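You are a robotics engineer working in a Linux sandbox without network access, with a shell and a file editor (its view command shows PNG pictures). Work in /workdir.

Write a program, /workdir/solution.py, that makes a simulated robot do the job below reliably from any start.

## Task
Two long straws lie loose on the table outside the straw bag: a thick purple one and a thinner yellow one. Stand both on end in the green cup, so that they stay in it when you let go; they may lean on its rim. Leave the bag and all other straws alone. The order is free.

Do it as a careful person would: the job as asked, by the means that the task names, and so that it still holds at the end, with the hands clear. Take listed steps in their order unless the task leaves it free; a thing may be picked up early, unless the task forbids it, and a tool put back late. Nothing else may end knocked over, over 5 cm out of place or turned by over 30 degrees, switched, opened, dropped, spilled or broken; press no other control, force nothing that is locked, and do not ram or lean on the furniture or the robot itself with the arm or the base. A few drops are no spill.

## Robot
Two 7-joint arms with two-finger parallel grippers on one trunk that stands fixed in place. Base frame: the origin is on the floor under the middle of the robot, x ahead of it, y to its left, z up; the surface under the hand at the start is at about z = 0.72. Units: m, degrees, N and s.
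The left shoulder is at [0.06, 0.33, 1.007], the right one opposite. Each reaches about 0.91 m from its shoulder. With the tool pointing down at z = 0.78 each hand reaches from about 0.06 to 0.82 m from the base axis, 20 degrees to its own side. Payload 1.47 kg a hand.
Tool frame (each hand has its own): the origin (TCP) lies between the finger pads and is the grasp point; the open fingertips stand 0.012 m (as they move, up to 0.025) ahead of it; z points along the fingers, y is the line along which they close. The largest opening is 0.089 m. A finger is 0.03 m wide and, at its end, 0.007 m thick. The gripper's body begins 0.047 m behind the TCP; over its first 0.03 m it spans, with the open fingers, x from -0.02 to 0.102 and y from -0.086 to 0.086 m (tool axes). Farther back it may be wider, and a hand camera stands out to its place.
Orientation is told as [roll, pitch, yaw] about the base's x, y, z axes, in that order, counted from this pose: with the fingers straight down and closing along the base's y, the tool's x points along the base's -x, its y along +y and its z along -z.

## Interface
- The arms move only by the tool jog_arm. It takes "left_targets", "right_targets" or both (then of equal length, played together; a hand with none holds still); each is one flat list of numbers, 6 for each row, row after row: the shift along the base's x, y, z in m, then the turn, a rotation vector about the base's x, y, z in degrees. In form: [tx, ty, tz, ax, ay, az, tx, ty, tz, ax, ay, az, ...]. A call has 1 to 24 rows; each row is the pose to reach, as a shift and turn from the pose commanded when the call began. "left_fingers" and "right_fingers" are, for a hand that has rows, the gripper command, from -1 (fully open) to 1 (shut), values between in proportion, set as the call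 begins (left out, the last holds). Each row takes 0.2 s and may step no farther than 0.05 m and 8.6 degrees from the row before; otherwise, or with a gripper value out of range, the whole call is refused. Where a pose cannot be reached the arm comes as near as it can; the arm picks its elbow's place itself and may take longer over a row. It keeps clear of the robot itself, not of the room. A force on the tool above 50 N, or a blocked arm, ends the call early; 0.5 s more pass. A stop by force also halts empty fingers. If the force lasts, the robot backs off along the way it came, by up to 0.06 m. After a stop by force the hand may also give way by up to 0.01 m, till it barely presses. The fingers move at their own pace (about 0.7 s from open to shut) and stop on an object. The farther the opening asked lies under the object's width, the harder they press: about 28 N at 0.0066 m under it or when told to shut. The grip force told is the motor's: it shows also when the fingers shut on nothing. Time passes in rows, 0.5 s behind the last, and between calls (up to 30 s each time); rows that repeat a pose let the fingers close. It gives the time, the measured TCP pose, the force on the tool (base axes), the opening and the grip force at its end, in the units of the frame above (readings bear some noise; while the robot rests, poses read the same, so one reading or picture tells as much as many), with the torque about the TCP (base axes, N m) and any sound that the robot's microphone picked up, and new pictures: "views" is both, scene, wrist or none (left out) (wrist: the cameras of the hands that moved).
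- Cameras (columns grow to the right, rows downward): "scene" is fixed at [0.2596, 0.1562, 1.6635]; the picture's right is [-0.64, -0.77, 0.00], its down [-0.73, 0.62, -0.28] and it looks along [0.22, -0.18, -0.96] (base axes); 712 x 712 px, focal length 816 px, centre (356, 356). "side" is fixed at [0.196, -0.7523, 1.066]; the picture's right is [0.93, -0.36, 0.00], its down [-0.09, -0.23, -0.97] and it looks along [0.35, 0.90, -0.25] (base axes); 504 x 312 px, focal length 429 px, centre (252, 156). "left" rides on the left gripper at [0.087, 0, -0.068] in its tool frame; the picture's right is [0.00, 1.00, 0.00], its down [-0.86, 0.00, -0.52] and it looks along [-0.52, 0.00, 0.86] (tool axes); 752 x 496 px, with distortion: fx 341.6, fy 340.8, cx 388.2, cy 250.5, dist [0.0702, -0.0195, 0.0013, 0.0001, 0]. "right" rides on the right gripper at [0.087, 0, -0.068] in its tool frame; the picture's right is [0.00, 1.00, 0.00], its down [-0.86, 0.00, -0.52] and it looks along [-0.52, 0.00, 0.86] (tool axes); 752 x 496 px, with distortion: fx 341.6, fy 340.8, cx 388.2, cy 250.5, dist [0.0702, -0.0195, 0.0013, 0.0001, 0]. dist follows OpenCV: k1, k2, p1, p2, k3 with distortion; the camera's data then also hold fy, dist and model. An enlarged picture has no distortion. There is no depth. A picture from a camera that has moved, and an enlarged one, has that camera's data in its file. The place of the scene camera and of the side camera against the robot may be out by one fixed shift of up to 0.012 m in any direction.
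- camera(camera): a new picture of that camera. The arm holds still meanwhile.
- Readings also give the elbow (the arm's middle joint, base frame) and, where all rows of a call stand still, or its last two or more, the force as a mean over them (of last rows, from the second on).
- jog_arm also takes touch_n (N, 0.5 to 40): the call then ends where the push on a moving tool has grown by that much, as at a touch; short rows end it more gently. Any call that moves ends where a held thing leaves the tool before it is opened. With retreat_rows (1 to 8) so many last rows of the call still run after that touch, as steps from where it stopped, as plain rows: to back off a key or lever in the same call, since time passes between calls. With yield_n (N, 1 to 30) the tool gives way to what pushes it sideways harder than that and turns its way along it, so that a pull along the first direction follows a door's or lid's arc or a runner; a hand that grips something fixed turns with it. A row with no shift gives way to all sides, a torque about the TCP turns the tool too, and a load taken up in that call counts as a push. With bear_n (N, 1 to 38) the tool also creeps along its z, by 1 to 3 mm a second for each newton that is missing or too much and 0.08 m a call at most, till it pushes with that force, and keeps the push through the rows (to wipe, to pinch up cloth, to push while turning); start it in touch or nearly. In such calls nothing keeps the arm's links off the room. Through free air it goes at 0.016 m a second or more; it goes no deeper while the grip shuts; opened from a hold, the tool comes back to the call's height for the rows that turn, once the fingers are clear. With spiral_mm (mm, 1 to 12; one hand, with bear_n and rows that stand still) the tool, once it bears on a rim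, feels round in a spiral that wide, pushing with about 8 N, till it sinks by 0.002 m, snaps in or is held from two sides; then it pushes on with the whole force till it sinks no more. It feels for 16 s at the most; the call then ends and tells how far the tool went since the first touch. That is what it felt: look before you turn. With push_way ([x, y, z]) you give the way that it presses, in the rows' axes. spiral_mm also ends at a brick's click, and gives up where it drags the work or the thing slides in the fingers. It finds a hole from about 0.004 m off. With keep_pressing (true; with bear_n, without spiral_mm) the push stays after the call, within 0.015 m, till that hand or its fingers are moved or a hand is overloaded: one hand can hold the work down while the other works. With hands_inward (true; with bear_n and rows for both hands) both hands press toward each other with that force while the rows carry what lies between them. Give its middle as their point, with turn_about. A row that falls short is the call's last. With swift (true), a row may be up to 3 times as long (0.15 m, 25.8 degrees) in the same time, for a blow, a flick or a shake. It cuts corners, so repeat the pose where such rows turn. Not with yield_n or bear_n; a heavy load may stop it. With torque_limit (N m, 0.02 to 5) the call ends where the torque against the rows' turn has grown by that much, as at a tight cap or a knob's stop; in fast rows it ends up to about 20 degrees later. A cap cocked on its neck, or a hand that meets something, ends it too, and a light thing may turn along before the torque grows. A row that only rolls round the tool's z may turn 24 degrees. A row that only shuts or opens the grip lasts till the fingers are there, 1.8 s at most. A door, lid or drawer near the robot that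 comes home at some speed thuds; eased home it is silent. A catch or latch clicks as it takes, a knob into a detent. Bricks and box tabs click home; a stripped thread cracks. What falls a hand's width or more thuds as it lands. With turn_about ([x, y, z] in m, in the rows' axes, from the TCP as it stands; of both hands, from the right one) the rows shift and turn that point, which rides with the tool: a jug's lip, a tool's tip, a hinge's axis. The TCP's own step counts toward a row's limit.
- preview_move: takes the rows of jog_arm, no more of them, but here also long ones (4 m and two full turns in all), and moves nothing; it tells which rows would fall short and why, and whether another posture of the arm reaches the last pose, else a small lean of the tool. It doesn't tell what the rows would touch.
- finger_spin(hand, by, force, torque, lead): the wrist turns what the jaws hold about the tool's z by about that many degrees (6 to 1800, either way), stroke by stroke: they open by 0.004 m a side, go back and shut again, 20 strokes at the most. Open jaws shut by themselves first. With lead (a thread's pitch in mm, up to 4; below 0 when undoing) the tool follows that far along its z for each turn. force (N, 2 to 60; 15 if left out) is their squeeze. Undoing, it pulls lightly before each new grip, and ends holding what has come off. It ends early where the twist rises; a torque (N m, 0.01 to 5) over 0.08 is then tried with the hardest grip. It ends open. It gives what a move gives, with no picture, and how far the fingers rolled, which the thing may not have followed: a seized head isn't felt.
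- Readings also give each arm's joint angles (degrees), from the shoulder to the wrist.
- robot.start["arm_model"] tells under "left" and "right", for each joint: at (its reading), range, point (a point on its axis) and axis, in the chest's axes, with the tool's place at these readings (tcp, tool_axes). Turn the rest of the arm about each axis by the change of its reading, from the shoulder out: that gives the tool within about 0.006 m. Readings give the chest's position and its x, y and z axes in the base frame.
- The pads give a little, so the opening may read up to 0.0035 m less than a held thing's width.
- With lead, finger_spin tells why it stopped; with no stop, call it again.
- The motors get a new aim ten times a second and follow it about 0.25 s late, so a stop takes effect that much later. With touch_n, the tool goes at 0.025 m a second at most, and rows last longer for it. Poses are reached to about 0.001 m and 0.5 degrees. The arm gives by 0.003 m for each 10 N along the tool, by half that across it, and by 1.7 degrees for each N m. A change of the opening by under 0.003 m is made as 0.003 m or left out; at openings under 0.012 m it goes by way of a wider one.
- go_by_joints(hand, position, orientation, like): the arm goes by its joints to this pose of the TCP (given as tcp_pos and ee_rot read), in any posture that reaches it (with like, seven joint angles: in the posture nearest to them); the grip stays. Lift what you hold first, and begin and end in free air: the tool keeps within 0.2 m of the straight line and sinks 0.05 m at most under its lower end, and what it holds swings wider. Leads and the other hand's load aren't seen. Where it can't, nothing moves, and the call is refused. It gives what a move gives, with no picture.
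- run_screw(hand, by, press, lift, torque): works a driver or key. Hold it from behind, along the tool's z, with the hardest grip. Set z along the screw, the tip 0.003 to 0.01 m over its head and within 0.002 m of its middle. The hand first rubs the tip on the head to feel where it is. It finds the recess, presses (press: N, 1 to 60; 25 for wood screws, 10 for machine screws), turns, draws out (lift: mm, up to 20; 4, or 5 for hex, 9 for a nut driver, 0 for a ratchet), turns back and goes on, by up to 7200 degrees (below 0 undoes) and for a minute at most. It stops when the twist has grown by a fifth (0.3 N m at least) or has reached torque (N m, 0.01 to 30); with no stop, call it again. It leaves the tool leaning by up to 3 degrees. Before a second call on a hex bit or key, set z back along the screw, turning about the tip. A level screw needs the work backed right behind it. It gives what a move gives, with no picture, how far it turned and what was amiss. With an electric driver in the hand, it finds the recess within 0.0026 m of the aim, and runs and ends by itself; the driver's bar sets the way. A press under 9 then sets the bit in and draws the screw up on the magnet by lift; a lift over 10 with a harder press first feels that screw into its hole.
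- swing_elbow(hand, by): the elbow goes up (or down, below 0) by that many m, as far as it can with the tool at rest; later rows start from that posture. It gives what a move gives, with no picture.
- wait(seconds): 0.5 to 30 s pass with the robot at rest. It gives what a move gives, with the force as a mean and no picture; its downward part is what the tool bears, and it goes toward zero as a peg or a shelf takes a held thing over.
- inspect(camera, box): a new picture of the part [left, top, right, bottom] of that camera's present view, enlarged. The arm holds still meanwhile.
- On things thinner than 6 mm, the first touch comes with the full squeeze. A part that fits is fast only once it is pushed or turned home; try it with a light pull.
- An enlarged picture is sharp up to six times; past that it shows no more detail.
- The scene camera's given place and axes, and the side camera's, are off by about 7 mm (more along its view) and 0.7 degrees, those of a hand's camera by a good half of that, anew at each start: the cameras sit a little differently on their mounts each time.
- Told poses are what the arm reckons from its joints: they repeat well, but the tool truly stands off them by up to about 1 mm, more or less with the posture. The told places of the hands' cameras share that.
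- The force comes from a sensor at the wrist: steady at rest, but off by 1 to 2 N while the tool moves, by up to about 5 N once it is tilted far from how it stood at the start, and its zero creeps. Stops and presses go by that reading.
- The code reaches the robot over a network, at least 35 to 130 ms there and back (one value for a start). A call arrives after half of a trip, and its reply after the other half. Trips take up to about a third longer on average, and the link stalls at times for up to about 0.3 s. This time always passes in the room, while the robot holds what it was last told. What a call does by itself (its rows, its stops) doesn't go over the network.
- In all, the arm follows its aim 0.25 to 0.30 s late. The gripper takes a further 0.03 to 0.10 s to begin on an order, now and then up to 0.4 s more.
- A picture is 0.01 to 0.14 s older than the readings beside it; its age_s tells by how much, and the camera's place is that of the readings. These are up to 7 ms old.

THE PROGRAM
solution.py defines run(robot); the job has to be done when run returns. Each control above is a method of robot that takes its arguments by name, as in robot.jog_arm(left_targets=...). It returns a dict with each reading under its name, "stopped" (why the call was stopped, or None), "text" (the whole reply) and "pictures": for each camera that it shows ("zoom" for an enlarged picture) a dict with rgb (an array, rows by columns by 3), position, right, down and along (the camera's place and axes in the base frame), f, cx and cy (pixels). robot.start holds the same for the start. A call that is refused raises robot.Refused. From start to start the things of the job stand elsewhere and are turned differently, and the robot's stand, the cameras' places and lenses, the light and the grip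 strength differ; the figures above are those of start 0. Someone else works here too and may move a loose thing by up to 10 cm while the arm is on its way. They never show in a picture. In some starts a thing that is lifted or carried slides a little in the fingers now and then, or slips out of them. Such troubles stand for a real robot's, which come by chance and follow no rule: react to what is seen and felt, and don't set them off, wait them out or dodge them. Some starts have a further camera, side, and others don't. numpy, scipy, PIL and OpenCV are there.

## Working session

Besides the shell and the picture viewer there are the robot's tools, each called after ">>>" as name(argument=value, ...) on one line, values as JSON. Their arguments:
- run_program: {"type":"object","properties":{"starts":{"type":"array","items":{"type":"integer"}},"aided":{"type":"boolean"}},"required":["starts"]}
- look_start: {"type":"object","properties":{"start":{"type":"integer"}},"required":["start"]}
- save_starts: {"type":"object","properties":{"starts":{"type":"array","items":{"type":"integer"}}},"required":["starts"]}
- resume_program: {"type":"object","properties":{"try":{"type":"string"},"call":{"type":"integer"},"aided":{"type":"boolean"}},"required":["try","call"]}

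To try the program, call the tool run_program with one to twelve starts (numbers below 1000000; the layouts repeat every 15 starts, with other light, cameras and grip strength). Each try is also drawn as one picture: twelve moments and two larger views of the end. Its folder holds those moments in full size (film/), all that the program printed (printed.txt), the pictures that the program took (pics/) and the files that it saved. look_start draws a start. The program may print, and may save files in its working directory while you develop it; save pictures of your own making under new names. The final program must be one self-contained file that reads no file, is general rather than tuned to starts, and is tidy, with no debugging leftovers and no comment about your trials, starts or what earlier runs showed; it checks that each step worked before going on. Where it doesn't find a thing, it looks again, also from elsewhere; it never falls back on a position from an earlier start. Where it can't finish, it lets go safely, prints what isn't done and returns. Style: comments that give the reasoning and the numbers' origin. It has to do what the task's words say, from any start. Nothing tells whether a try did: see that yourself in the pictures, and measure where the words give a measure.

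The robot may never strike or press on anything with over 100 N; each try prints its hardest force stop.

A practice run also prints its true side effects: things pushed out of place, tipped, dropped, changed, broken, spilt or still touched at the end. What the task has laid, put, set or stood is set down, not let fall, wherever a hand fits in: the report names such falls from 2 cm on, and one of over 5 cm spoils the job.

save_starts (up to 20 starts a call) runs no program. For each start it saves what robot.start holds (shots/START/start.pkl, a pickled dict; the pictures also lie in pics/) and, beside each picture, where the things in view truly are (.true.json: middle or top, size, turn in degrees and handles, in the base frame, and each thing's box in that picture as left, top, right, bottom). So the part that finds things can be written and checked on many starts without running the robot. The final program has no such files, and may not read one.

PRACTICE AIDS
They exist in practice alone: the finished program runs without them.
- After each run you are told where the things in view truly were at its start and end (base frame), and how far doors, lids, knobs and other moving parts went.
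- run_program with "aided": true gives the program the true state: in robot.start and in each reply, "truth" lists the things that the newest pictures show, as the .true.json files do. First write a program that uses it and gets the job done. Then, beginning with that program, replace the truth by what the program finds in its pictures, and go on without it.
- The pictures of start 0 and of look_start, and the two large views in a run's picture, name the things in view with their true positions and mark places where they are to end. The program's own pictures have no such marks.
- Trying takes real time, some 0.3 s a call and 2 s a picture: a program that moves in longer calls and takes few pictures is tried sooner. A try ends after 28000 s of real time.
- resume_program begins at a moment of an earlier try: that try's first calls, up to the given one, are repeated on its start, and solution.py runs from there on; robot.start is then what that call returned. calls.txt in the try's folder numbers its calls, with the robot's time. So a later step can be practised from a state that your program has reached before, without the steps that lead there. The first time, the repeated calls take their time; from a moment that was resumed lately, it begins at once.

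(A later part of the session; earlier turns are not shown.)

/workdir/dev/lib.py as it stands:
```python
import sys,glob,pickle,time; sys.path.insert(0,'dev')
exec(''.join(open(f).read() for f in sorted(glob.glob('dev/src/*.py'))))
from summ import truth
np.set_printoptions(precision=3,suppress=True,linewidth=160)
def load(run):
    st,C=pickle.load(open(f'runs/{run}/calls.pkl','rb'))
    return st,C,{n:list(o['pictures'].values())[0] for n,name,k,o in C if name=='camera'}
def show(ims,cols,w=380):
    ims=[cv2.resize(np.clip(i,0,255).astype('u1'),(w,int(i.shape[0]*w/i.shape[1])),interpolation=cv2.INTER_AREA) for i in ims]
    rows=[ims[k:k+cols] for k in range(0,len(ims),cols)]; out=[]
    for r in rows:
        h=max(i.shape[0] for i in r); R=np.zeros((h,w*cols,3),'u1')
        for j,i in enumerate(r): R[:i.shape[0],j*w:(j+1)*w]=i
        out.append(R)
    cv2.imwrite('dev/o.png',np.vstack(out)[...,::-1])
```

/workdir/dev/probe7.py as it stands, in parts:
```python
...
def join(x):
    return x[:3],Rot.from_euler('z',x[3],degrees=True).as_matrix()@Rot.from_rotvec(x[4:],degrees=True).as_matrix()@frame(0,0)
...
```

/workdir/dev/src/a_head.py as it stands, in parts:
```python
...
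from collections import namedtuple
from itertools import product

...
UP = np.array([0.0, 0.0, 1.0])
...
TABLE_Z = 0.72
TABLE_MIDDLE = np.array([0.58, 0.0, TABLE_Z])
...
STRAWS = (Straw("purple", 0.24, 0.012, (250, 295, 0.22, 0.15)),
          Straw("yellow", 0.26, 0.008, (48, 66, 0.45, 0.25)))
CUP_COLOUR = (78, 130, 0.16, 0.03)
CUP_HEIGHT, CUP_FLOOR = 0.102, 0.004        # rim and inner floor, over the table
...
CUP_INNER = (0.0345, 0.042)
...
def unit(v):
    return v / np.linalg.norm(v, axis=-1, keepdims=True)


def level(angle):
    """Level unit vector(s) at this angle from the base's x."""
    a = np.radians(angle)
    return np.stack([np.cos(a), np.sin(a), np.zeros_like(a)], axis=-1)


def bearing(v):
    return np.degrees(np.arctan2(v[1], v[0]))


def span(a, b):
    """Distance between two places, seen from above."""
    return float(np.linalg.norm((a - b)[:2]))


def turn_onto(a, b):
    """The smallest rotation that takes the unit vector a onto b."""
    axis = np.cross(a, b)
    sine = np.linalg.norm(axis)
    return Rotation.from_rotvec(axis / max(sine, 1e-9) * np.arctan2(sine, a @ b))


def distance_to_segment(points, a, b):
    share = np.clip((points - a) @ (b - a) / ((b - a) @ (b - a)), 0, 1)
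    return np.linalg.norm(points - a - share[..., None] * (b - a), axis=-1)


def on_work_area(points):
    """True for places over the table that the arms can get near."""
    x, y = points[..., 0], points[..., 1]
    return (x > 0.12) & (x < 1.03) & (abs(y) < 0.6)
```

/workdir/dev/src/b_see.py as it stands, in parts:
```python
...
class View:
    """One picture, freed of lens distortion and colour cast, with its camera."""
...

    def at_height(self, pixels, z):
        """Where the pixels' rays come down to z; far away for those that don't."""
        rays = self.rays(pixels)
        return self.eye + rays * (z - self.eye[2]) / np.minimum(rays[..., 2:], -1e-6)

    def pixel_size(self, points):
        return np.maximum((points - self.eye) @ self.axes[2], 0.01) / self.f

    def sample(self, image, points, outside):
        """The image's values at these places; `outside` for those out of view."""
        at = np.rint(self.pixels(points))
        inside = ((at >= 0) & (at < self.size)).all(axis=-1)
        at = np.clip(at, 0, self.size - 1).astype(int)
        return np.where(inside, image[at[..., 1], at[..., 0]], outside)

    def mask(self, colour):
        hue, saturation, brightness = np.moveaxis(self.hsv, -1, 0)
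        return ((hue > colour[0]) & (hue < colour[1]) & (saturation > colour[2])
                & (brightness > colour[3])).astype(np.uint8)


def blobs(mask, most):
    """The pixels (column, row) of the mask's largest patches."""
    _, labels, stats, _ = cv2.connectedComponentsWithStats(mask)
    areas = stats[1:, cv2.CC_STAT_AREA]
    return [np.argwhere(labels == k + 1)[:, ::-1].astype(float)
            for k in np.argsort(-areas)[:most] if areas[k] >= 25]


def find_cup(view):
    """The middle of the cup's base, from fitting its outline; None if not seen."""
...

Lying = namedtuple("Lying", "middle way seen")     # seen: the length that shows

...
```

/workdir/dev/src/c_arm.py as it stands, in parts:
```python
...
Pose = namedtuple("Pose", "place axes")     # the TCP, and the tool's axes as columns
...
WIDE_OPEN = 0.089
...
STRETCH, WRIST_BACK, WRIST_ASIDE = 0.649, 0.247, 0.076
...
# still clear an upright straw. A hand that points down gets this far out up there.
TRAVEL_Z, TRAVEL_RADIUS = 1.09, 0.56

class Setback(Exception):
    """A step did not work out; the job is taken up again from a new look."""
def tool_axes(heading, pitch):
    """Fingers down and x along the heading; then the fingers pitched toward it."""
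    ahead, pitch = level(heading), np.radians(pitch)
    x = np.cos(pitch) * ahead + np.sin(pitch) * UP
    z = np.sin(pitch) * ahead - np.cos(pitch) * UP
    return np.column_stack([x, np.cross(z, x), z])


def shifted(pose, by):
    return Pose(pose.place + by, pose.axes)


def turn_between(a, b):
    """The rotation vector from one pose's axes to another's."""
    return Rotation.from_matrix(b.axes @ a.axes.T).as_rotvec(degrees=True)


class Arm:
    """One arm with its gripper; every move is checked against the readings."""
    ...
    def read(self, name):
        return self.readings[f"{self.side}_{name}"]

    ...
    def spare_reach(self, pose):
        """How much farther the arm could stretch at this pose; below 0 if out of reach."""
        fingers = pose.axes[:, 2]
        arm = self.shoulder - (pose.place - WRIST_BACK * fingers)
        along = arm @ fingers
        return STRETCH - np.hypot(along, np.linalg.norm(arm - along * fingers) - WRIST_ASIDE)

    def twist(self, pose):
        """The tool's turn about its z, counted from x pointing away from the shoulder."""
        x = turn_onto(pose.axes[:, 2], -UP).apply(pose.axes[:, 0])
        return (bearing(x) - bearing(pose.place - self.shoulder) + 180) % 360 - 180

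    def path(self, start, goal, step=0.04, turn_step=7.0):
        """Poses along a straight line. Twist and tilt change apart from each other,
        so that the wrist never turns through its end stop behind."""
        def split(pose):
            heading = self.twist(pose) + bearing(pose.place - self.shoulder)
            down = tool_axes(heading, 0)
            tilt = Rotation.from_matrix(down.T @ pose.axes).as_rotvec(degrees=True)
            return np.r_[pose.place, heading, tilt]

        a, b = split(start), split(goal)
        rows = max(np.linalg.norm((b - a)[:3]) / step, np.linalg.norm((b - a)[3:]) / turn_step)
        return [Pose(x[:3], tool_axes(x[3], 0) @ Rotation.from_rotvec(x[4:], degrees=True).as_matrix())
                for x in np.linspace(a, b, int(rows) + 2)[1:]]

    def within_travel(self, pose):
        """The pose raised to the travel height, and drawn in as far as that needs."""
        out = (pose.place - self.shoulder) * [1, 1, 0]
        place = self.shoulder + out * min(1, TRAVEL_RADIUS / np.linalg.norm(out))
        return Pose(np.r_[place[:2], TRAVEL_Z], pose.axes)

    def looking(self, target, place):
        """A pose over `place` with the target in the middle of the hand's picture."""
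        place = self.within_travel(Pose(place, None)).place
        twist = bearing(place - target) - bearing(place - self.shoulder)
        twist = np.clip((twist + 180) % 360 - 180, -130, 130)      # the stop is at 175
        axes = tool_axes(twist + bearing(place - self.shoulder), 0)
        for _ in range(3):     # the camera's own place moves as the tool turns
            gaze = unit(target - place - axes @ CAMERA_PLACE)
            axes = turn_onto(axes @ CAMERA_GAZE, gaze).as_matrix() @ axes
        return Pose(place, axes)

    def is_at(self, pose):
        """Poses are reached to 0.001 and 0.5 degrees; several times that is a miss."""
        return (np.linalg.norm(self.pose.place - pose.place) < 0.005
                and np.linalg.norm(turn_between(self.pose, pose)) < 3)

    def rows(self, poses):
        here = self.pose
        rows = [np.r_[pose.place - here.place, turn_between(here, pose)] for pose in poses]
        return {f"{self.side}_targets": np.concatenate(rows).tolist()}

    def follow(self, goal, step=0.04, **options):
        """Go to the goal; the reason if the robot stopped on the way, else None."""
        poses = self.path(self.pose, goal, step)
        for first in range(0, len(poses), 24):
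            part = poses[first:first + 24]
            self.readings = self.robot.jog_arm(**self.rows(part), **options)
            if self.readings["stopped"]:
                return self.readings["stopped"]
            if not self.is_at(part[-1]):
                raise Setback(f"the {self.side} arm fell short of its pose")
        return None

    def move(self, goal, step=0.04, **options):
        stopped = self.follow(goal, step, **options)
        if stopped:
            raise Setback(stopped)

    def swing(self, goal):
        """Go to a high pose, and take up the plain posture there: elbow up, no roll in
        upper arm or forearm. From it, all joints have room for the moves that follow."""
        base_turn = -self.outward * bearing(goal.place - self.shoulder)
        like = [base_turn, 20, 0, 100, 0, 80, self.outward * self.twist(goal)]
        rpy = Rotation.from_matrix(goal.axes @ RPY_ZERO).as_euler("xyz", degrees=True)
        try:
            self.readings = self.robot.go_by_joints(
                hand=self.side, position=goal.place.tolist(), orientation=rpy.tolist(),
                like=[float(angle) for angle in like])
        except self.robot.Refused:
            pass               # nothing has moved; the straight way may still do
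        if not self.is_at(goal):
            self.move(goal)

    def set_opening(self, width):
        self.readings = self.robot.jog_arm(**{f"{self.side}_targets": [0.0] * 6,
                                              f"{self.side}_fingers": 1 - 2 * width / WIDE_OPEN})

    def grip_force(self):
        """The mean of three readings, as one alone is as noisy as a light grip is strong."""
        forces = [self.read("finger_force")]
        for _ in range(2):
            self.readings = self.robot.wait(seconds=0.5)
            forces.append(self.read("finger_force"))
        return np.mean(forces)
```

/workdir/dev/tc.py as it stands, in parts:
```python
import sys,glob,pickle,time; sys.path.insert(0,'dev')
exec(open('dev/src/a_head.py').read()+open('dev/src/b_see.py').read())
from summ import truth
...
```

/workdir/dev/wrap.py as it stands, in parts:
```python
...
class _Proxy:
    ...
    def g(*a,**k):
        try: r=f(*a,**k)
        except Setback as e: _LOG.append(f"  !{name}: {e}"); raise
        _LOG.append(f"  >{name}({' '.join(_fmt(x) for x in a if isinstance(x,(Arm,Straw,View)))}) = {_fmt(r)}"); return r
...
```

View /workdir/dev/o.png

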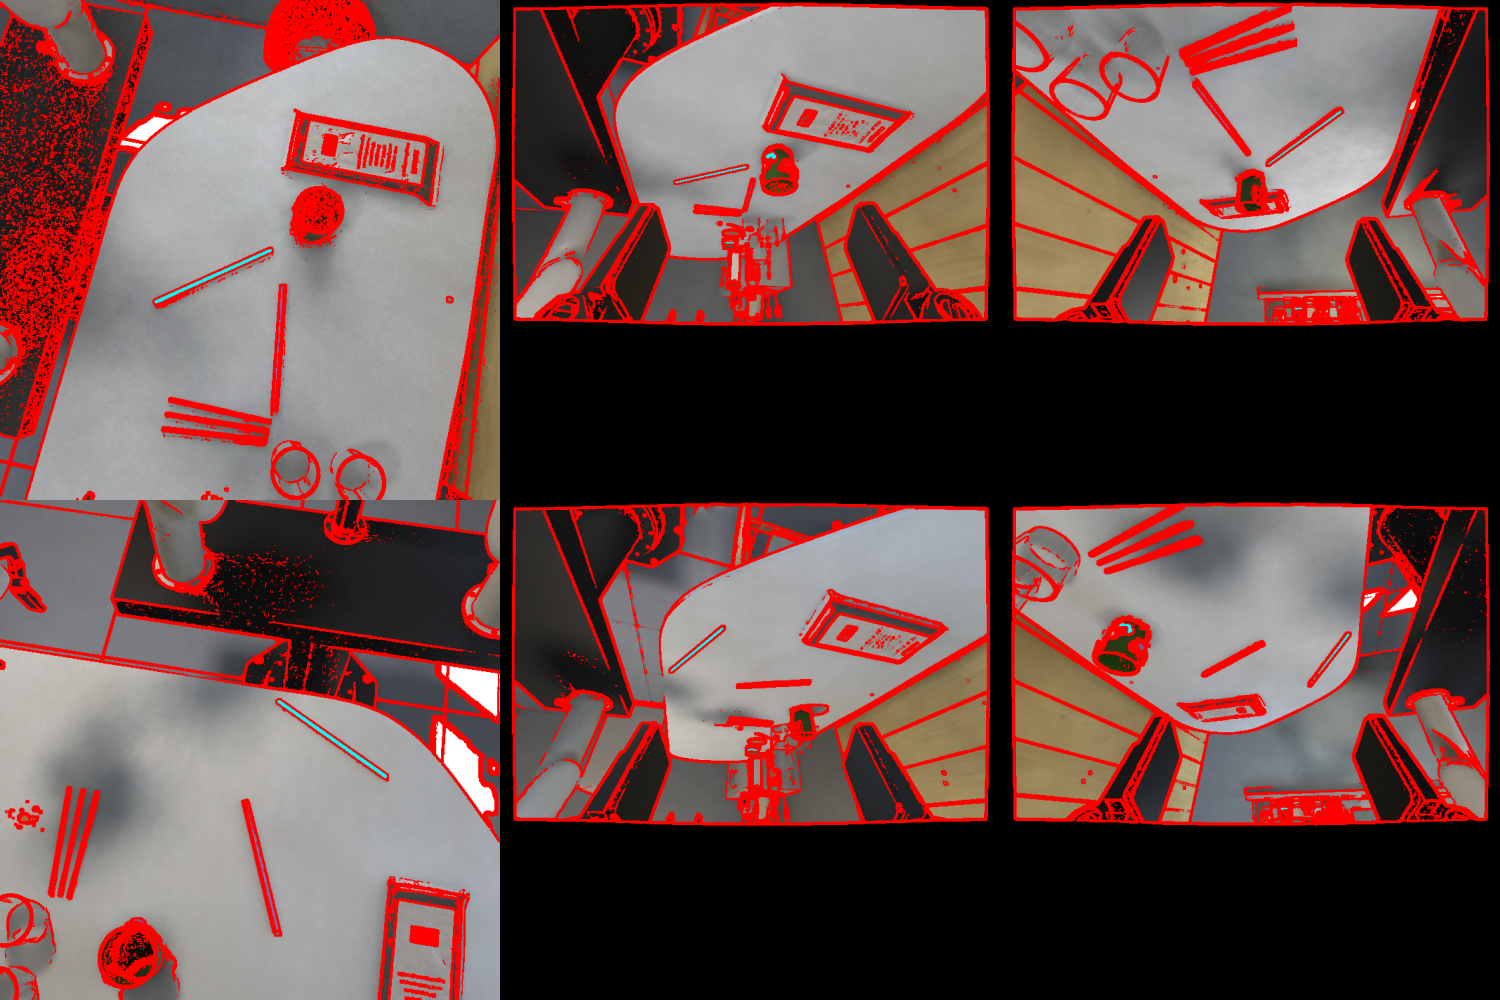

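```bash
cd /workdir; python3 - <<'E'
import re
s=open('dev/src/a_head.py').read()
s=s.replace('(48, 66, 0.45, 0.25)','(47.5, 66, 0.32, 0.25)')
s=s.replace('''def on_work_area''','''def lack(amount, wanted):
    """By how much an amount falls short; planning costs are sums of these."""
    return np.maximum(wanted - amount, 0)


def on_work_area''')
open('dev/src/a_head.py','w').write(s)
s=open('dev/src/b_see.py').read()
s=s[:s.index('Lying = namedtuple')]
s=s.replace('''    def at_height(self, pixels, z):
        """Where the pixels' rays come down to z; far away for those that don't."""
        rays = self.rays(pixels)
        return self.eye + rays * (z - self.eye[2]) / np.minimum(rays[..., 2:], -1e-6)
''','''    def on_plane(self, pixels, point, normal):
        """Where the pixels' rays meet a plane; far away for those that don't."""
        rays, gap = self.rays(pixels), (point - self.eye) @ normal
        return self.eye + rays / np.maximum(rays @ normal / gap, 1e-6)[..., None]

    def at_height(self, pixels, z):
        return self.on_plane(pixels, z * UP, UP)
''')
s=s.replace('''                & (brightness > colour[3])).astype(np.uint8)
''','''                & (brightness > colour[3])).astype(np.uint8)

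    def gaps(self, mask):
        """A function that tells how far places lie beside the mask in this picture."""
        distances = cv2.distanceTransform(1 - mask, cv2.DIST_L2, 3)
        return lambda points, outside: np.nan_to_num(
            self.sample(distances, points, np.nan) * self.pixel_size(points), nan=outside)
''')
s+='''def locate_cup(views, sightings):
    """The best place for the cup from what find_cup gave for each view, or None."""
    seen = [(view, cup) for view, cup in zip(views, sightings) if cup is not None]
    if not seen:
        return None
    # Keep to the sighting that most others bear out; the cameras differ by up to 0.04.
    groups = [[other for other in seen if span(other[1], cup) < 0.05] for _, cup in seen]
    total, weighted = np.zeros((2, 2)), np.zeros(2)
    for view, cup in max(groups, key=len):
        # A camera tells the place across its line of sight, the better the nearer it is.
        sight = cup - view.eye
        weight = (np.eye(3) - np.outer(unit(sight), unit(sight)))[:2, :2] / (sight @ sight)
        total += weight
        weighted += weight @ cup[:2]
    return np.r_[np.linalg.solve(total, weighted), TABLE_Z]


Strip = namedtuple("Strip", "middle way seen")     # seen: the length that shows
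Rod = namedtuple("Rod", "foot way")                # a straw by one end and its direction


def find_strip(view, straw, point, normal, allowed):
    """The straw as a strip of its colour in a known plane; None if not seen."""
    mask = view.mask(straw.colour)
    points = view.on_plane(np.argwhere(mask)[:, ::-1], point, normal)
    points = points[allowed(points)]
    best, best_cover = None, 0.3 * straw.length    # the cup's ornaments are shorter
    for patch in blobs(mask, 8):
        strip = view.on_plane(patch, point, normal)
        if not allowed(strip).all():
            continue
        band = straw.width + 2 * view.pixel_size(strip.mean(axis=0))
        for _ in range(3):     # take in the pieces that lie in line with the patch
            middle = strip.mean(axis=0)
            way = np.linalg.eigh(np.cov(strip.T))[1][:, -1]
            aside = abs((points - middle) @ np.cross(normal, way))
            near = abs((points - middle) @ way) < straw.length
            strip = points[near & (aside < band)]
            if len(strip) < 25:
                break
        # Beside a straw its colour ends; on a wall or a sponge it goes on.
        if len(strip) < max(25, 0.8 * np.sum(near & (aside < 2 * band))):
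            continue
        # Of the 2 mm steps along the line, keep the best filled stretch as long as
        # the straw, with a tenth to spare for the errors of scale.
        steps = np.unique(np.rint((strip - middle) @ way / 0.002)) * 0.002
        ends = np.searchsorted(steps, steps + 1.1 * straw.length)
        first = np.argmax(ends - np.arange(len(steps)))
        steps = steps[first:ends[first]]
        cover = np.minimum(np.diff(steps), 0.006).sum()
        if cover > best_cover:
            best_cover = cover
            best = Strip(middle + way * (steps[0] + steps[-1]) / 2, way, steps[-1] - steps[0])
    return best


def whole_straw(strip, straw, expected):
    """The straw that covers the strip; where an end is hidden, the nearest to expected."""
    way = strip.way if strip.way @ expected.way >= 0 else -strip.way
    foot = strip.middle - way * straw.length / 2
    slack = lack(strip.seen, straw.length) / 2
    return Rod(foot + way * np.clip((expected.foot - foot) @ way, -slack, slack), way)


def find_lying(view, straw):
    return find_strip(view, straw, (TABLE_Z + straw.width / 2) * UP, UP, on_work_area)


def locate_lying(views, straw):
    """The straw on the table, as a Rod, or None. Two views have to agree on it: a straw
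    that is not on the table falls on another place of it for each camera."""
    seen = [(view, find_lying(view, straw)) for view in views]
    seen = [(view, strip) for view, strip in seen if strip]
    best, best_merit = None, 0
    for view, strip in seen:
        agreeing = [other for _, other in seen if abs(other.way @ strip.way) > 0.98
                    and abs((other.middle - strip.middle) @ np.cross(UP, strip.way)) < 0.035]
        # A steep view of its whole length places it best.
        merit = unit(view.eye - strip.middle)[2] - 4 * abs(strip.seen - straw.length)
        if len(agreeing) >= 2 and merit > best_merit:
            best, best_merit = Rod(strip.middle - strip.way * straw.length / 2, strip.way), merit
    return best


def find_held(view, straw, pose, expected):
    """The held straw as a Rod in the tool's frame, or None. The flat pads keep it in the
    tool's x-z plane, so one view from the side tells how it has slid or swung."""
    strip = find_strip(view, straw, pose.place, pose.axes[:, 1],
                       lambda points: np.linalg.norm(points - pose.place, axis=-1) < 0.3)
    if not strip:
        return None
    held = whole_straw(Strip((strip.middle - pose.place) @ pose.axes, strip.way @ pose.axes,
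                             strip.seen), straw, expected)
    top = held.foot + straw.length * held.way
    # One that doesn't pass between the pads (0.03 wide) is not in the hand.
    return held if distance_to_segment(np.array([0, 0, 0.015]), held.foot, top) < 0.03 else None


def disc(radius, step):
    grid = np.mgrid[-radius:radius:step, -radius:radius:step, 0:1].reshape(3, -1).T
    return grid[np.linalg.norm(grid, axis=1) <= radius]


def find_standing(views, sightings, straw, cup):
    """The straw in the cup, as a Rod, or None. All lines from the cup's floor through
    its mouth are tried; the part over the rim has to show in two views at least."""
    feet = disc(CUP_INNER[0] - straw.width / 2, 0.007) + CUP_FLOOR * UP
    exits = disc(CUP_INNER[1], 0.004) + CUP_HEIGHT * UP
    ways = unit(exits[None] - feet[:, None]).reshape(-1, 3)
    feet = np.repeat(feet, len(exits), axis=0)
    lengths = np.linspace(0.13, straw.length - 0.01, 8)
    points = feet[:, None] + ways[:, None] * lengths[:, None]
    shown = []
    for view, own in zip(views, sightings):
        # Counted from the cup as this view has it, the camera's own error drops out.
        base = own if own is not None and span(own, cup) < 0.035 else cup
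        gaps = view.gaps(view.mask(straw.colour))(points + base, 1.0)
        shown.append(np.clip(1 - gaps / 0.02, 0, 1).mean(axis=1))
    shown = np.sort(shown, axis=0)
    best = np.argmax(shown[-2] + shown.sum(axis=0))
    return Rod(cup + feet[best], ways[best]) if shown[-2, best] > 0.7 else None


def free_room(views, straw):
    """A function that tells how far places are from any thing but this straw. The bare
    table is smooth and grey, and even clear glass shows edges on it; a place is free as
    far as any one view shows only bare table around it."""
    gaps = []
    for view in views:
        contrast = cv2.morphologyEx(np.log(view.rgb + 0.1), cv2.MORPH_GRADIENT, np.ones((3, 3)))
        things = ((contrast.max(axis=-1) > 0.1)          # over the grain and soft shadows
                  | (view.hsv[..., 1] > 0.35) | (view.hsv[..., 2] < 0.2))
        own = cv2.dilate(view.mask(straw.colour), np.ones((13, 13)))
        things = (things & (own == 0)).astype(np.uint8)
        gaps.append(view.gaps(cv2.medianBlur(things, 3)))
    return lambda points: np.max([gap(points, 0.0) for gap in gaps], axis=0)
'''
open('dev/src/b_see.py','w').write(s)
s=open('dev/src/c_arm.py').read()
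s=s.replace('turn_step=7.0','turn_step=6.0').replace('TRAVEL_Z, TRAVEL_RADIUS = 1.09, 0.56','TRAVEL_Z, TRAVEL_RADIUS = 1.10, 0.56')
s=s.replace('''    def follow(self''','''    def can_pass(self, poses):
        return "every row is in reach" in self.robot.preview_move(**self.rows(poses))["text"]

    def follow(self''')
open('dev/src/c_arm.py','w').write(s)
E
cat > dev/src/d_plan.py <<'E'


# -------------------------------------------------------------------- planning
# Balls (x, y, z, radius; tool frame) that cover the half open hand: fingertips, fingers,
# links, camera, body and wrist.
HAND = np.array([[0, -0.024, 0.012, 0.014], [0, 0.024, 0.012, 0.014],
                 [0, -0.03, -0.02, 0.02], [0, 0.03, -0.02, 0.02],
                 [0, -0.05, -0.06, 0.03], [0, 0.05, -0.06, 0.03],
                 [0.045, 0, -0.075, 0.03], [0.085, 0, -0.075, 0.028],
                 [0, 0, -0.09, 0.045], [-0.03, 0, -0.1, 0.032], [0, 0, -0.15, 0.045],
                 [0, 0, -0.22, 0.055], [-WRIST_ASIDE, 0, -WRIST_BACK, 0.05]])
FINGERTIP, HALF_FINGER = 0.025, 0.015       # of the nearly shut fingers: ahead, and along x
PINCH = 0.021       # with the fingertips on the table, the straw lies this far ahead of the TCP
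# The hand takes the straw this far off square. With the straw upright it then still points
# down a little, which keeps the wrist off the table and gives the longest reach.
SLANT = 12.0
# Grip places, from the straw's foot, the best first: the fingers stay 0.03 over the rim.
GRIPS = (0.165, 0.18, 0.15)
HOVER = 0.13        # over the grasp: from here the hand's camera sees the whole straw
# A free straw leans about 33 degrees in this cup. It is let go at this lean, which still
# leaves 0.014 to the wall at both ends for the cameras' errors.
LEAN = 18.0
WALL_X = 0.98       # the table ends at a wall
Grasp = namedtuple("Grasp", "arm pose grip")
Placing = namedtuple("Placing", "before above inside away")


def grasp_pose(lying, grip):
    """The fingertips' lower corners on the table, the camera toward the straw's top."""
    axes, slant = tool_axes(bearing(lying.way), -SLANT), np.radians(SLANT)
    place = lying.foot + grip * lying.way - PINCH * axes[:, 2]
    place[2] = TABLE_Z + FINGERTIP * np.cos(slant) + HALF_FINGER * np.sin(slant)
    return Pose(place, axes)


def as_grasped(grip):
    """The straw in the tool's frame, as grasp_pose takes it."""
    way = np.array([np.cos(np.radians(SLANT)), 0, -np.sin(np.radians(SLANT))])
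    return Rod(np.array([0, 0, PINCH]) - grip * way, way)


def in_base(pose, held):
    return Rod(pose.place + pose.axes @ held.foot, pose.axes @ held.way)


def straw_balls(straw, held):
    along = np.linspace(0, straw.length, 25)[:, None]
    return np.column_stack([held.foot + along * held.way, np.full(25, straw.width / 2)])


def centres(poses, balls):
    return np.array([pose.place + balls[:, :3] @ pose.axes.T for pose in poses])


def clearance(poses, balls, standing):
    """The least gap between the balls, at these poses, and the straws in the cup."""
    gaps = [distance_to_segment(centres(poses, balls), rod.foot, rod.foot + straw.length * rod.way)
            - balls[:, 3] - straw.width / 2 for straw, rod in standing.items()]
    return min([gap.min() for gap in gaps], default=1.0)


def crowding(pose, balls, room):
    """How far the low ones of the balls come within 0.01 of things on the table."""
    places = centres([pose], balls)[0]
    low = places[:, 2] < TABLE_Z + 0.13
    return lack(room(places[low]), balls[low, 3] + 0.01).sum()


def placing(held, spot, heading, side, forward):
    """The poses that stand the held straw about `spot` of the cup's base. It enters
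    tipped `forward`, and leans over to one side on its way down."""
    slant = np.degrees(np.arctan2(-held.way[2], held.way[0]))
    axes = tool_axes(heading, 90 - slant - forward)
    upright = axes @ held.way
    leant = unit(upright + np.tan(np.radians(LEAN)) * side * level(heading + 90))
    turned = turn_onto(upright, leant).as_matrix() @ axes
    # It passes the spot 0.042 up, where that leaves floor and rim the same gap. The
    # foot's middle stays 0.003 up, which puts its lower edge on the floor.
    foot = spot + 0.042 * UP - leant * (0.042 - CUP_FLOOR - 0.003) / leant[2]
    inside = Pose(foot - turned @ held.foot, turned)
    above = Pose(spot + (CUP_HEIGHT + 0.035) * UP - axes @ held.foot, axes)
    return Placing(shifted(above, 0.08 * UP - 0.1 * level(heading)), above, inside,
                   shifted(inside, -0.08 * turned[:, 2]))


def reach_at_cup(arm, cup, grip):
    heading = bearing(cup - arm.shoulder)
    return max(min(map(arm.spare_reach, placing(as_grasped(grip), cup, heading, 1, forward)))
               for forward in (8, -4))


def choose_grasp(arms, straw, scene, failed):
    """The hand, end and grip place with the most reach and room, or None."""
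    lying, room = scene.lying[straw], free_room(scene.views, straw)
    ends = (lying, Rod(lying.foot + straw.length * lying.way, -lying.way))
    best, least = None, np.inf
    for arm, end, grip in product(arms, ends, GRIPS):
        pose = grasp_pose(end, grip)
        hover = shifted(pose, HOVER * UP)
        reach = min(arm.spare_reach(pose), arm.spare_reach(hover))
        twist = abs(arm.twist(pose))
        if reach < 0.003 or twist > 168:
            continue
        way_up = arm.path(pose, hover) + arm.path(hover, arm.within_travel(hover))
        balls = np.vstack([HAND, straw_balls(straw, as_grasped(grip))])
        at_cup = reach_at_cup(arm, scene.cup, grip)
        tried = sum(other.arm is arm and span(other.pose.place, pose.place) < 0.03
                    for other in failed)
        cost = (lack(reach, 0.04) + lack(at_cup, 0.04) + 0.15 * (at_cup < 0.005)
                + 3 * crowding(pose, HAND, room)
                + 4 * lack(clearance(way_up, balls, scene.standing), 0.025)
                + 0.00005 * twist + 0.001 * lack(145, twist)
                + 0.5 * abs(grip - GRIPS[0]) + 0.01 * span(pose.place, arm.shoulder)
                + 0.05 * tried)
        if cost < least:
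            best, least = Grasp(arm, pose, grip), cost
    return best


def choose_placing(arm, straw, held, cup, standing, lying):
    """The way into the cup with the most room that the arm can go, or None."""
    # A straw that is in the cup crosses its middle; the next one has to pass beside it.
    offsets = 0.013 * level(np.arange(0, 360, 45.0)) if standing else [np.zeros(3)]
    balls, options = straw_balls(straw, held), []
    for turn, side, forward, offset in product(
            (0, -15, 15, -30, 30, -45, 45), (1, -1), (8, -4), offsets):
        route = placing(held, cup + offset, bearing(cup - arm.shoulder) + turn, side, forward)
        reach = min(map(arm.spare_reach, route))
        if reach < 0:
            continue
        way_in = (arm.path(route.before, route.above)
                  + arm.path(route.above, route.inside, step=0.025))
        rod = in_base(route.inside, held)
        at_rim = rod.foot + rod.way * (CUP_HEIGHT - CUP_FLOOR) / rod.way[2]
        to_wall = min(CUP_INNER[0] - span(rod.foot, cup), CUP_INNER[1] - span(at_rim, cup))
        lowest = (centres([route.inside], HAND)[0, :, 2] - HAND[:, 3]).min()
        top = cup + 0.11 * unit(rod.way * [1, 1, 0])       # where it ends, seen from above
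        cost = (lack(reach, 0.04) + 0.0002 * abs(turn)
                + lack(STRETCH - max(map(arm.spare_reach, route)), 0.22)    # elbow folded up
                + 4 * lack(clearance(way_in + [route.away], HAND, standing), 0.03)
                + 2 * lack(clearance(way_in, balls, standing), 0.008)
                + 3 * lack(to_wall - straw.width / 2, 0.014)
                + 0.3 * lack(lowest, TABLE_Z + CUP_HEIGHT + 0.03)   # over glasses and the like
                + lack(WALL_X, top[0]))
        for other, flat in lying.items():      # leave the way free for the straw to come
            gap = distance_to_segment(top, flat.foot, flat.foot + other.length * flat.way)
            cost += 0.4 * lack(gap, 0.14) + 0.3 * lack(span(top, 0 * UP), span(cup, 0 * UP))
        options.append((cost, route))
    options.sort(key=lambda option: option[0])
    return next((route for _, route in options[:24] if arm.can_pass(route)), None)


def choose_resting_place(arm, straw, grip, views):
    """A pose that lays the held straw on bare table where both arms reach it."""
    room = free_room(views, straw)
    balls = np.vstack([HAND, straw_balls(straw, as_grasped(grip))])
    poses = [grasp_pose(Rod(np.array([x, y, TABLE_Z]) - way * straw.length / 2, way), grip)
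             for x, y, way in product((0.48, 0.42, 0.54), (0, -0.08, 0.08, -0.16, 0.16),
                                      level(np.array([0, -45, 45, -90, 90.0])))]
    return min(poses, key=lambda pose: crowding(pose, balls, room)
               + lack(arm.spare_reach(shifted(pose, HOVER * UP)), 0.04))
E
cat > dev/src/e_job.py <<'E'


# --------------------------------------------------------------------- the job
Scene = namedtuple("Scene", "views cup standing lying")    # the last two: Rods by straw
PARK = np.array([0.45, 0.44, 0])    # of the left hand: beside the scene camera's view
LOOSE = 0.04                        # an opening that leaves 0.014 on each side of a straw
ROUNDS = 10                         # two are needed; the rest are for setbacks


class Job:
    def __init__(self, robot):
        self.robot = robot
        self.arms = [Arm(robot, side) for side in ("left", "right")]
        self.scene = None
        self.carried = None         # (straw, grasp) while a hand holds one
        self.failed = []            # grasps that came to nothing

    def look(self, *cameras):
        return [View(self.robot.camera(camera=name)["pictures"][name]) for name in cameras]

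    # ............................................................... finding things
    def watch(self, arm, target, place):
        pose = arm.looking(target, place)
        if not arm.is_at(pose):
            arm.swing(pose)

    def park(self):
        for arm in self.arms:
            self.watch(arm, TABLE_MIDDLE, PARK * [1, arm.outward, 1])

    def survey(self):
        """Find the cup and tell for each straw whether it stands in it or lies on the
        table. While one is missing, the hands look from further places."""
        self.park()
        views, cup = self.look("scene", "left", "right"), None
        sightings = [find_cup(view) for view in views]
        for place, target in (((0.6, 0.25), (0.8, 0)), ((0.3, 0.2), (0.45, 0)),
                              ((0.35, 0.18), (0.65, 0.35)), (None, None)):
            cup, standing, lying = locate_cup(views, sightings), {}, {}
            for straw in STRAWS if cup is not None else ():
                if rod := find_standing(views, sightings, straw, cup):
                    standing[straw] = rod
                elif rod := locate_lying(views, straw):
                    lying[straw] = rod
            if len(standing) + len(lying) == len(STRAWS) or place is None:
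                break
            for arm in self.arms:
                mirror = np.array([1, arm.outward, 1])
                self.watch(arm, np.r_[target, TABLE_Z] * mirror, np.r_[place, 0] * mirror)
            views += self.look("left", "right")
            sightings += [find_cup(view) for view in views[-2:]]
        self.park()
        self.scene = Scene(views, cup, standing, lying)

    def holds(self, arm, straw):
        """True if the hand's camera shows the straw at its full width just over the
        fingers, or the fingers feel it. Seen lying on the table it is half as wide or less."""
        view, = self.look(arm.side)
        across = np.array([[0.025, y, PINCH] for y in np.arange(-0.015, 0.015, 0.0005)])
        shown = view.sample(view.mask(straw.colour), centres([arm.pose], across)[0], 0)
        return shown.sum() * 0.0005 > 0.6 * straw.width or arm.grip_force() > 0.4

    # ................................................................... picking up
    def touch_table(self, arm, pose):
        """Go slowly down on to the table, and ease off it so that the fingers can slide."""
        for _ in range(2):     # a first stop on the way may be the force sensor's noise
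            stopped = arm.follow(shifted(pose, -0.008 * UP), step=0.002, touch_n=2)
            height = arm.pose.place[2] - pose.place[2]
            arm.move(shifted(arm.pose, 0.001 * UP))
            if stopped and height < 0.004:
                return
        raise Setback("the fingers did not meet the table where it should be")

    def pinch(self, arm, straw):
        """Close on the straw with about 1 N. Asked for less than its width, the jaws
        press with 20 N and crush it. They land within 0.001 of what is asked, so ask
        for just over the width until they happen to land on its wall; coming from
        another opening each time changes where they land."""
        misses = 0
        for attempt in range(40):
            arm.set_opening(straw.width + max(0.0001, 0.0006 - 0.0001 * attempt))
            force = arm.grip_force()
            if force > (0.8 if attempt < 12 else 0.6):     # empty fingers read up to 0.25
                return
            misses += force < 0.25 and arm.read("opening") < straw.width - 0.0007
            if misses == 2:
                break
            arm.set_opening(straw.width + 0.004 + (0.0023 * attempt) % 0.007)
        raise Setback(f"the fingers did not get hold of the {straw.name} straw")

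    def pick(self, straw, grasp):
        arm, pose, grip = grasp
        hover = shifted(pose, HOVER * UP)
        self.failed.append(grasp)      # until it has worked
        arm.swing(arm.within_travel(hover))
        if not arm.can_pass([hover, pose]):
            raise Setback(f"the {arm.side} arm cannot get down to the {straw.name} straw")
        arm.set_opening(LOOSE)
        arm.move(hover)
        # Aim anew from the hover and from just over the straw; it may have been moved.
        for height, tolerance in ((HOVER, 0.035), (0.02, 0.015)):
            if height < HOVER:
                arm.move(shifted(pose, height * UP), touch_n=5)
            strip = find_lying(*self.look(arm.side), straw)
            expected = in_base(pose, as_grasped(grip))
            aimed = strip and grasp_pose(whole_straw(strip, straw, expected), grip)
            if (not aimed or span(aimed.place, pose.place) > tolerance
                    or np.linalg.norm(turn_between(pose, aimed)) > 10):
                raise Setback(f"the {straw.name} straw is not where it was seen")
            pose = aimed
            arm.move(shifted(pose, height * UP))
        self.touch_table(arm, pose)
        self.pinch(arm, straw)
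        self.carried = straw, grasp
        arm.move(shifted(pose, HOVER * UP), step=0.025)
        if not self.holds(arm, straw):
            raise Setback(f"the {straw.name} straw did not come up with the hand")
        self.failed.pop()
        arm.move(arm.within_travel(arm.pose))

    # ................................................................. setting down
    def release(self, arm):
        arm.set_opening(LOOSE)
        if arm.read("opening") < LOOSE - 0.005:
            raise Setback(f"the {arm.side} hand did not open")
        self.carried = None

    def stand_in_cup(self, straw, grasp):
        arm, held = grasp.arm, as_grasped(grasp.grip)
        watcher, = (other for other in self.arms if other is not arm)
        cup, standing = self.scene.cup, self.scene.standing
        lying = {other: rod for other, rod in self.scene.lying.items() if other != straw}
        for _ in range(5):
            # Show the straw to the other hand's camera, short of the cup and 0.13 to
            # the side of it, so that the holding hand's own camera sees the cup too.
            heading, distance = bearing(cup - arm.shoulder), span(cup, arm.shoulder)
            aside = heading + arm.outward * np.degrees(0.13 / distance)
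            place = arm.shoulder + np.clip(distance - 0.12, 0.44, 0.62) * level(aside)
            arm.move(Pose(np.r_[place[:2], TRAVEL_Z + 0.02], tool_axes(aside, 45)))
            self.watch(watcher, (cup + arm.pose.place) / 2,
                       cup + 0.38 * level(heading + watcher.outward * 100))
            views = self.look(watcher.side, "scene", arm.side)
            sightings = [find_cup(view) for view in views]
            held = find_held(views[0], straw, arm.pose, held)
            if not held or -held.foot @ held.way < min(GRIPS) - 0.02:
                raise Setback(f"the {straw.name} straw is not in the hand as it should be")
            last, cup = cup, locate_cup(views, sightings)
            if cup is None:
                raise Setback("the cup is not in sight")
            standing = {other: find_standing(views, sightings, other, cup)
                        or Rod(rod.foot + cup - last, rod.way) for other, rod in standing.items()}
            route = choose_placing(arm, straw, held, cup, standing, lying)
            if not route:
                raise Setback(f"the {arm.side} arm has no way into the cup")

            def as_planned():
                """False if the cup has been moved or the straw has slid since."""
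                now = self.look(watcher.side, "scene")
                shifts = [span(new, old) for new, old in zip(map(find_cup, now), sightings)
                          if new is not None and old is not None]
                seen = find_held(now[0], straw, arm.pose, held)
                if not seen and not self.holds(arm, straw):
                    raise Setback(f"the {straw.name} straw has slipped out")
                return (min(shifts, default=0) < 0.008
                        and not (seen and np.linalg.norm(seen.foot - held.foot) > 0.014))

            arm.move(route.before)
            arm.move(route.above)
            if as_planned():
                arm.move(route.inside, step=0.012)
                if as_planned():
                    self.release(arm)
                    arm.move(route.away, step=0.02)
                    return
                arm.move(route.above, step=0.02)
            arm.move(route.before)
        raise Setback(f"the {straw.name} straw could not be brought into the cup")

    def lay_down(self, straw, grasp):
        arm = grasp.arm
        pose = choose_resting_place(arm, straw, grasp.grip, self.scene.views)
        hover = shifted(pose, HOVER * UP)
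        arm.move(arm.within_travel(hover))
        arm.move(hover)
        arm.move(shifted(pose, 0.012 * UP), touch_n=5)
        self.touch_table(arm, pose)
        self.release(arm)

    # ............................................................... the whole of it
    def rise(self, arm):
        """Up out of whatever the hand is in, and on to the travel height."""
        climb = min(TRAVEL_Z - arm.pose.place[2], 0.14)
        if climb > 0.03:
            with suppress(Setback):        # as far as the arm reaches will do
                arm.move(shifted(arm.pose, climb * UP))
        if abs(arm.pose.place[2] - TRAVEL_Z) > 0.005:
            arm.move(arm.within_travel(arm.pose))

    def clear_hands(self):
        """From any state to empty, open hands up high; a held straw is laid down first."""
        if self.carried:
            straw, grasp = self.carried
            self.rise(grasp.arm)
            if self.holds(grasp.arm, straw):
                for arm in self.arms:
                    if arm is not grasp.arm:
                        self.watch(arm, TABLE_MIDDLE, PARK * [1, arm.outward, 1])
                self.lay_down(straw, grasp)
            self.carried = None
        for arm in self.arms:
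            if arm.read("opening") < LOOSE - 0.005:
                arm.set_opening(LOOSE)
            self.rise(arm)
            if arm.read("opening") < WIDE_OPEN - 0.005:
                arm.set_opening(WIDE_OPEN)     # out of the camera's view

    def move_one_straw(self):
        for straw in self.scene.lying:
            if grasp := choose_grasp(self.arms, straw, self.scene, self.failed):
                self.pick(straw, grasp)
                if reach_at_cup(grasp.arm, self.scene.cup, grasp.grip) > 0:
                    self.stand_in_cup(straw, grasp)
                else:
                    self.lay_down(straw, grasp)    # for the other arm to take it on
                return
        raise Setback("no straw is found on the table within reach")

    def run(self):
        for round_ in range(ROUNDS + 1):
            self.scene = self.scene and self.scene._replace(standing={})
            try:
                self.clear_hands()
                self.survey()
                if len(self.scene.standing) == len(STRAWS) or round_ == ROUNDS:
                    break
                self.move_one_straw()
            except (Setback, self.robot.Refused) as setback:
                print(f"Setback: {setback}")
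        missing = [straw.name for straw in STRAWS
                   if not self.scene or straw not in self.scene.standing]
        if missing:
            print(f"Not done: not seen standing in the cup: {' and '.join(missing)} straw.")
        else:
            print("Done: both straws stand in the cup.")


def run(robot):
    Job(robot).run()
E
sed -i 's/^from itertools import product/from contextlib import suppress\nfrom itertools import product/' dev/src/a_head.py
cat > dev/build.sh <<'E'
#!/bin/bash
# dev/build.sh [final] [extra.py]
cd /workdir
if [ "$1" = final ]; then cat dev/src/*.py > solution.py; else cat dev/src/*.py $1 dev/wrap.py > solution.py; fi
python3 -c "import solution" && rm -rf __pycache__
E
chmod +x dev/build.sh; dev/build.sh; python3 --version
cat > dev/t2.py <<'E'
exec(open('dev/lib.py').read())
class R:
    def __init__(s,st): s.start=st
for r in ('010_start12','010_start8'):
    st,C,P=load(r); V=[View(P[n]) for n in (5,6,7)]; S=[find_cup(v) for v in V]; cup=locate_cup(V,S); print(cup)
    t=time.time(); print([find_standing(V,S,s,cup) for s in STRAWS],time.time()-t)
    L={s:locate_lying(V,s) for s in STRAWS}; arms=[Arm(R(st),h) for h in('left','right')]
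    for s in STRAWS:
        t=time.time(); g=choose_grasp(arms,s,Scene(V,cup,{},L),[]); print(s.name,g.arm.side,g.pose.place,g.grip,g.arm.twist(g.pose),crowding(g.pose,HAND,free_room(V,s)),time.time()-t)
        g.arm.can_pass=lambda p:True
        t=time.time(); p=choose_placing(g.arm,s,as_grasped(g.grip),cup,{} if s==STRAWS[0] else {STRAWS[0]:Rod(cup+[0,-0.028,0.004],unit(np.array([0,0.064,0.1])))},{}); print([q.place for q in p],time.time()-t)
        print(choose_resting_place(g.arm,s,g.grip,V).place)
E
python3 dev/t2.py
```

```text
Python 3.13.15
[0.62  0.061 0.72 ]
[None, None] 0.2520275115966797
purple right [ 0.598 -0.165  0.748] 0.15 80.33060490370156 0.0 0.3062279224395752
[array([0.539, 0.004, 1.093]), array([0.621, 0.061, 1.013]), array([0.637, 0.028, 0.875]), array([ 0.578, -0.019,  0.902])] 0.07062363624572754
[0.48  0.046 0.748]
yellow left [ 0.417 -0.116  0.748] 0.165 -91.77297061424494 0.0 0.29395294189453125
[array([0.52 , 0.103, 1.108]), array([0.61 , 0.059, 1.028]), array([0.587, 0.025, 0.889]), array([0.517, 0.053, 0.916])] 0.6121904850006104
[ 0.48  -0.039  0.748]
[ 0.842 -0.24   0.72 ]
[None, None] 0.22342395782470703
purple left [ 0.617 -0.087  0.748] 0.165 -119.47278726210969 0.0 0.23879051208496094Traceback (most recent call last):
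  File "/workdir/dev/t2.py", line 11, in <module>
    t=time.time(); p=choose_placing(g.arm,s,as_grasped(g.grip),cup,{} if s==STRAWS[0] else {STRAWS[0]:Rod(cup+[0,-0.028,0.004],unit(np.array([0,0.064,0.1])))},{}); print([q.place for q in p],time.time()-t)
                                                                                                                                                                                            ^
TypeError: 'NoneType' object is not iterable
```

```bash
cd /workdir; python3 - <<'E'
s=open('dev/src/c_arm.py').read()
old=s[s.index('    def twist(self'):s.index('    def path(self')]
s=s.replace(old,'''    def twist(self, pose):
        """The tool's turn about its z: 0 with x pointing away from the shoulder, rising as
        x turns inward. The last joint stops at 175; the elbow, swung out, adds to that."""
        x = turn_onto(pose.axes[:, 2], -UP).apply(pose.axes[:, 0])
        twist = self.outward * (bearing(pose.place - self.shoulder) - bearing(x))
        return (twist - TWISTS[0]) % 360 + TWISTS[0]

    def heading(self, place, twist):
        return bearing(place - self.shoulder) - self.outward * twist

''')
s=s.replace('heading = self.twist(pose) + bearing(pose.place - self.shoulder)','heading = self.heading(pose.place, self.twist(pose))')
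s=s.replace('''        twist = bearing(place - target) - bearing(place - self.shoulder)
        twist = np.clip((twist + 180) % 360 - 180, -130, 130)      # the stop is at 175
        axes = tool_axes(twist + bearing(place - self.shoulder), 0)
''','''        twist = self.twist(Pose(place, tool_axes(bearing(place - target), 0)))
        axes = tool_axes(self.heading(place, np.clip(twist, -130, 130)), 0)
''')
old=s[s.index('''        """Go to a high pose'''):s.index('        rpy = Rot')]
s=s.replace(old,'''        """Go to a high pose, and take up a plain posture there: the elbow up, or out for
        a large twist. From it, all joints have room for the moves that follow."""
        base_turn, twist = -self.outward * bearing(goal.place - self.shoulder), self.twist(goal)
        like = [base_turn, 20, 0, 100, 0, 80, -twist]
        if twist > 135:
            like = [base_turn - 60, 25, 65, 100, -25, 80, 20 - twist]
''')
s=s.replace('''TRAVEL_Z, TRAVEL_RADIUS = 1.10, 0.56
''','''TRAVEL_Z, TRAVEL_RADIUS = 1.10, 0.56
TWISTS = (-160, 200)                        # the range of Arm.twist
''')
open('dev/src/c_arm.py','w').write(s)
s=open('dev/src/d_plan.py').read()
s=s.replace('''        twist = abs(arm.twist(pose))
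        if reach < 0.003 or twist > 168:''','''        spare_twist = min(arm.twist(pose) - TWISTS[0], TWISTS[1] - arm.twist(pose))
        if reach < 0.003 or spare_twist < 8:''')
s=s.replace("+ 0.00005 * twist + 0.001 * lack(145, twist)","+ 0.00005 * lack(spare_twist, 180) + 0.001 * lack(spare_twist, 25)")
open('dev/src/d_plan.py','w').write(s)
E
python3 dev/t2.py | tail -7; dev/build.sh
```

```text
[None, None] 0.20135736465454102
purple right [ 0.617 -0.087  0.748] 0.165 180.1206112450082 0.0 0.23628711700439453
[array([ 0.746, -0.251,  1.108]), array([ 0.845, -0.24 ,  1.028]), array([ 0.834, -0.2  ,  0.889]), array([ 0.759, -0.204,  0.916])] 0.07300615310668945
[0.515 0.035 0.748]
yellow right [0.419 0.061 0.748] 0.165 15.106040280185198 0.0 0.2512516975402832
[array([ 0.74 , -0.202,  1.108]), array([ 0.832, -0.242,  1.028]), array([ 0.81 , -0.277,  0.889]), array([ 0.739, -0.251,  0.916])] 0.6360387802124023
[0.519 0.    0.748]
```

>>> run_program(starts=[12,8,6], aided=true)

```text
start 12: the program ran to its end; ended at 140 s after 107 calls; force stops 0; side effects: none; picture: runs/011_start12/film.png
truly, at the start (base frame, m): smoothie straw middle [0.447, -0.088, 0.724], turned 37.0 degrees; green cup top [0.623, 0.06, 0.724], turned 2.0 degrees; wide straw middle [0.603, -0.198, 0.726], turned 97.0 degrees; short bendy straw middle [0.516, -0.34, 0.723], turned 0.0 degrees; short bendy straw middle [0.516, -0.362, 0.723], turned 3.0 degrees; short bendy straw middle [0.516, -0.384, 0.723], turned 6.0 degrees; near loop of the green cup middle [0.592, 0.024, 0.793], turned to 0.0 degrees (shut 0.0, open 160.0); tumbler middle [0.666, -0.4, 0.766], turned -90.0 degrees; green straw cup middle [0.622, 0.067, 0.772], turned 2.0 degrees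; teaspoon middle [0.646, -0.52, 0.727], turned -10.0 degrees; tumbler middle [0.776, -0.39, 0.766], turned -90.0 degrees; tumbler middle [0.781, -0.49, 0.766], turned -90.0 degrees; straw bag middle [0.704, 0.232, 0.731]; coaster middle [0.626, -0.63, 0.723], turned -90.0 degrees; water jug middle [0.766, -0.65, 0.825], turned -110.0 degrees
truly, at the end (base frame, m): smoothie straw middle [0.595, 0.029, 0.832], turned 60.0 degrees; green cup top [0.623, 0.06, 0.724], turned 2.0 degrees; wide straw middle [0.65, 0.038, 0.825], turned -25.0 degrees; short bendy straw middle [0.516, -0.384, 0.723], turned 6.0 degrees; short bendy straw middle [0.516, -0.362, 0.723], turned 3.0 degrees; short bendy straw middle [0.516, -0.34, 0.723], turned 0.0 degrees; tumbler middle [0.666, -0.4, 0.766], turned -90.0 degrees; teaspoon middle [0.646, -0.52, 0.727], turned -10.0 degrees
truly, parts that move: near loop of the green cup turns from 0 (shut) to 160 (open) degrees: 0 at the start, 0 to 0 on the way, 0 at the end; far loop of the green cup turns from 0 (shut) to 160 (open) degrees: 0 at the start, 0 to 0 on the way, 0 at the end
Done: both straws stand in the cup.

start 8: the program ran to its end; ended at 156 s after 116 calls; force stops 0; side effects: none; picture: runs/011_start8/film.png
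truly, at the start (base frame, m): smoothie straw middle [0.389, 0.033, 0.724], turned -118.0 degrees; green cup top [0.84, -0.243, 0.724], turned 100.0 degrees; wide straw middle [0.652, -0.063, 0.726], turned -157.0 degrees; short bendy straw middle [0.67, -0.39, 0.723], turned 0.0 degrees
truly, at the end (base frame, m): smoothie straw middle [0.848, -0.203, 0.831], turned -107.0 degrees; green cup top [0.84, -0.244, 0.724], turned 100.0 degrees; wide straw middle [0.857, -0.214, 0.825], turned 74.0 degrees; short bendy straw middle [0.67, -0.434, 0.723], turned 6.0 degrees; short bendy straw middle [0.67, -0.412, 0.723], turned 3.0 degrees; short bendy straw middle [0.67, -0.39, 0.723], turned 0.0 degrees
truly, parts that move: far loop of the green cup turns from 0 (shut) to 160 (open) degrees: 0 at the start, 0 to 0 on the way, 0 at the end; near loop of the green cup turns from 0 (shut) to 160 (open) degrees: 0 at the start, 0 to 0 on the way, 0 at the end
Done: both straws stand in the cup.

start 6: the program ran to its end; ended at 177 s after 147 calls; force stops 0; side effects: none; picture: runs/011_start6/film.png
truly, at the start (base frame, m): smoothie straw middle [0.488, 0.082, 0.724], turned 61.0 degrees; green cup top [0.783, -0.245, 0.724], turned -151.0 degrees; wide straw middle [0.547, -0.277, 0.726], turned 143.0 degrees; straw bag middle [0.754, 0.182, 0.731]; short bendy straw middle [0.62, -0.52, 0.723], turned 0.0 degrees; far loop of the green cup middle [0.771, -0.291, 0.793], turned to 0.0 degrees (shut 0.0, open 160.0); short bendy straw middle [0.62, -0.542, 0.723], turned 3.0 degrees; near loop of the green cup middle [0.795, -0.199, 0.793], turned to 0.0 degrees (shut 0.0, open 160.0)
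truly, at the end (base frame, m): smoothie straw middle [0.795, -0.286, 0.832], turned -89.0 degrees; green cup top [0.783, -0.245, 0.724], turned -151.0 degrees; wide straw middle [0.794, -0.213, 0.824], turned -109.0 degrees; short bendy straw middle [0.62, -0.52, 0.723], turned 0.0 degrees; short bendy straw middle [0.62, -0.542, 0.723], turned 3.0 degrees; short bendy straw middle [0.62, -0.564, 0.723], turned 6.0 degrees
truly, parts that move: far loop of the green cup turns from 0 (shut) to 160 (open) degrees: 0 at the start, 0 to 0 on the way, 0 at the end; near loop of the green cup turns from 0 (shut) to 160 (open) degrees: 0 at the start, 0 to 0 on the way, 0 at the end
Done: both straws stand in the cup.
```

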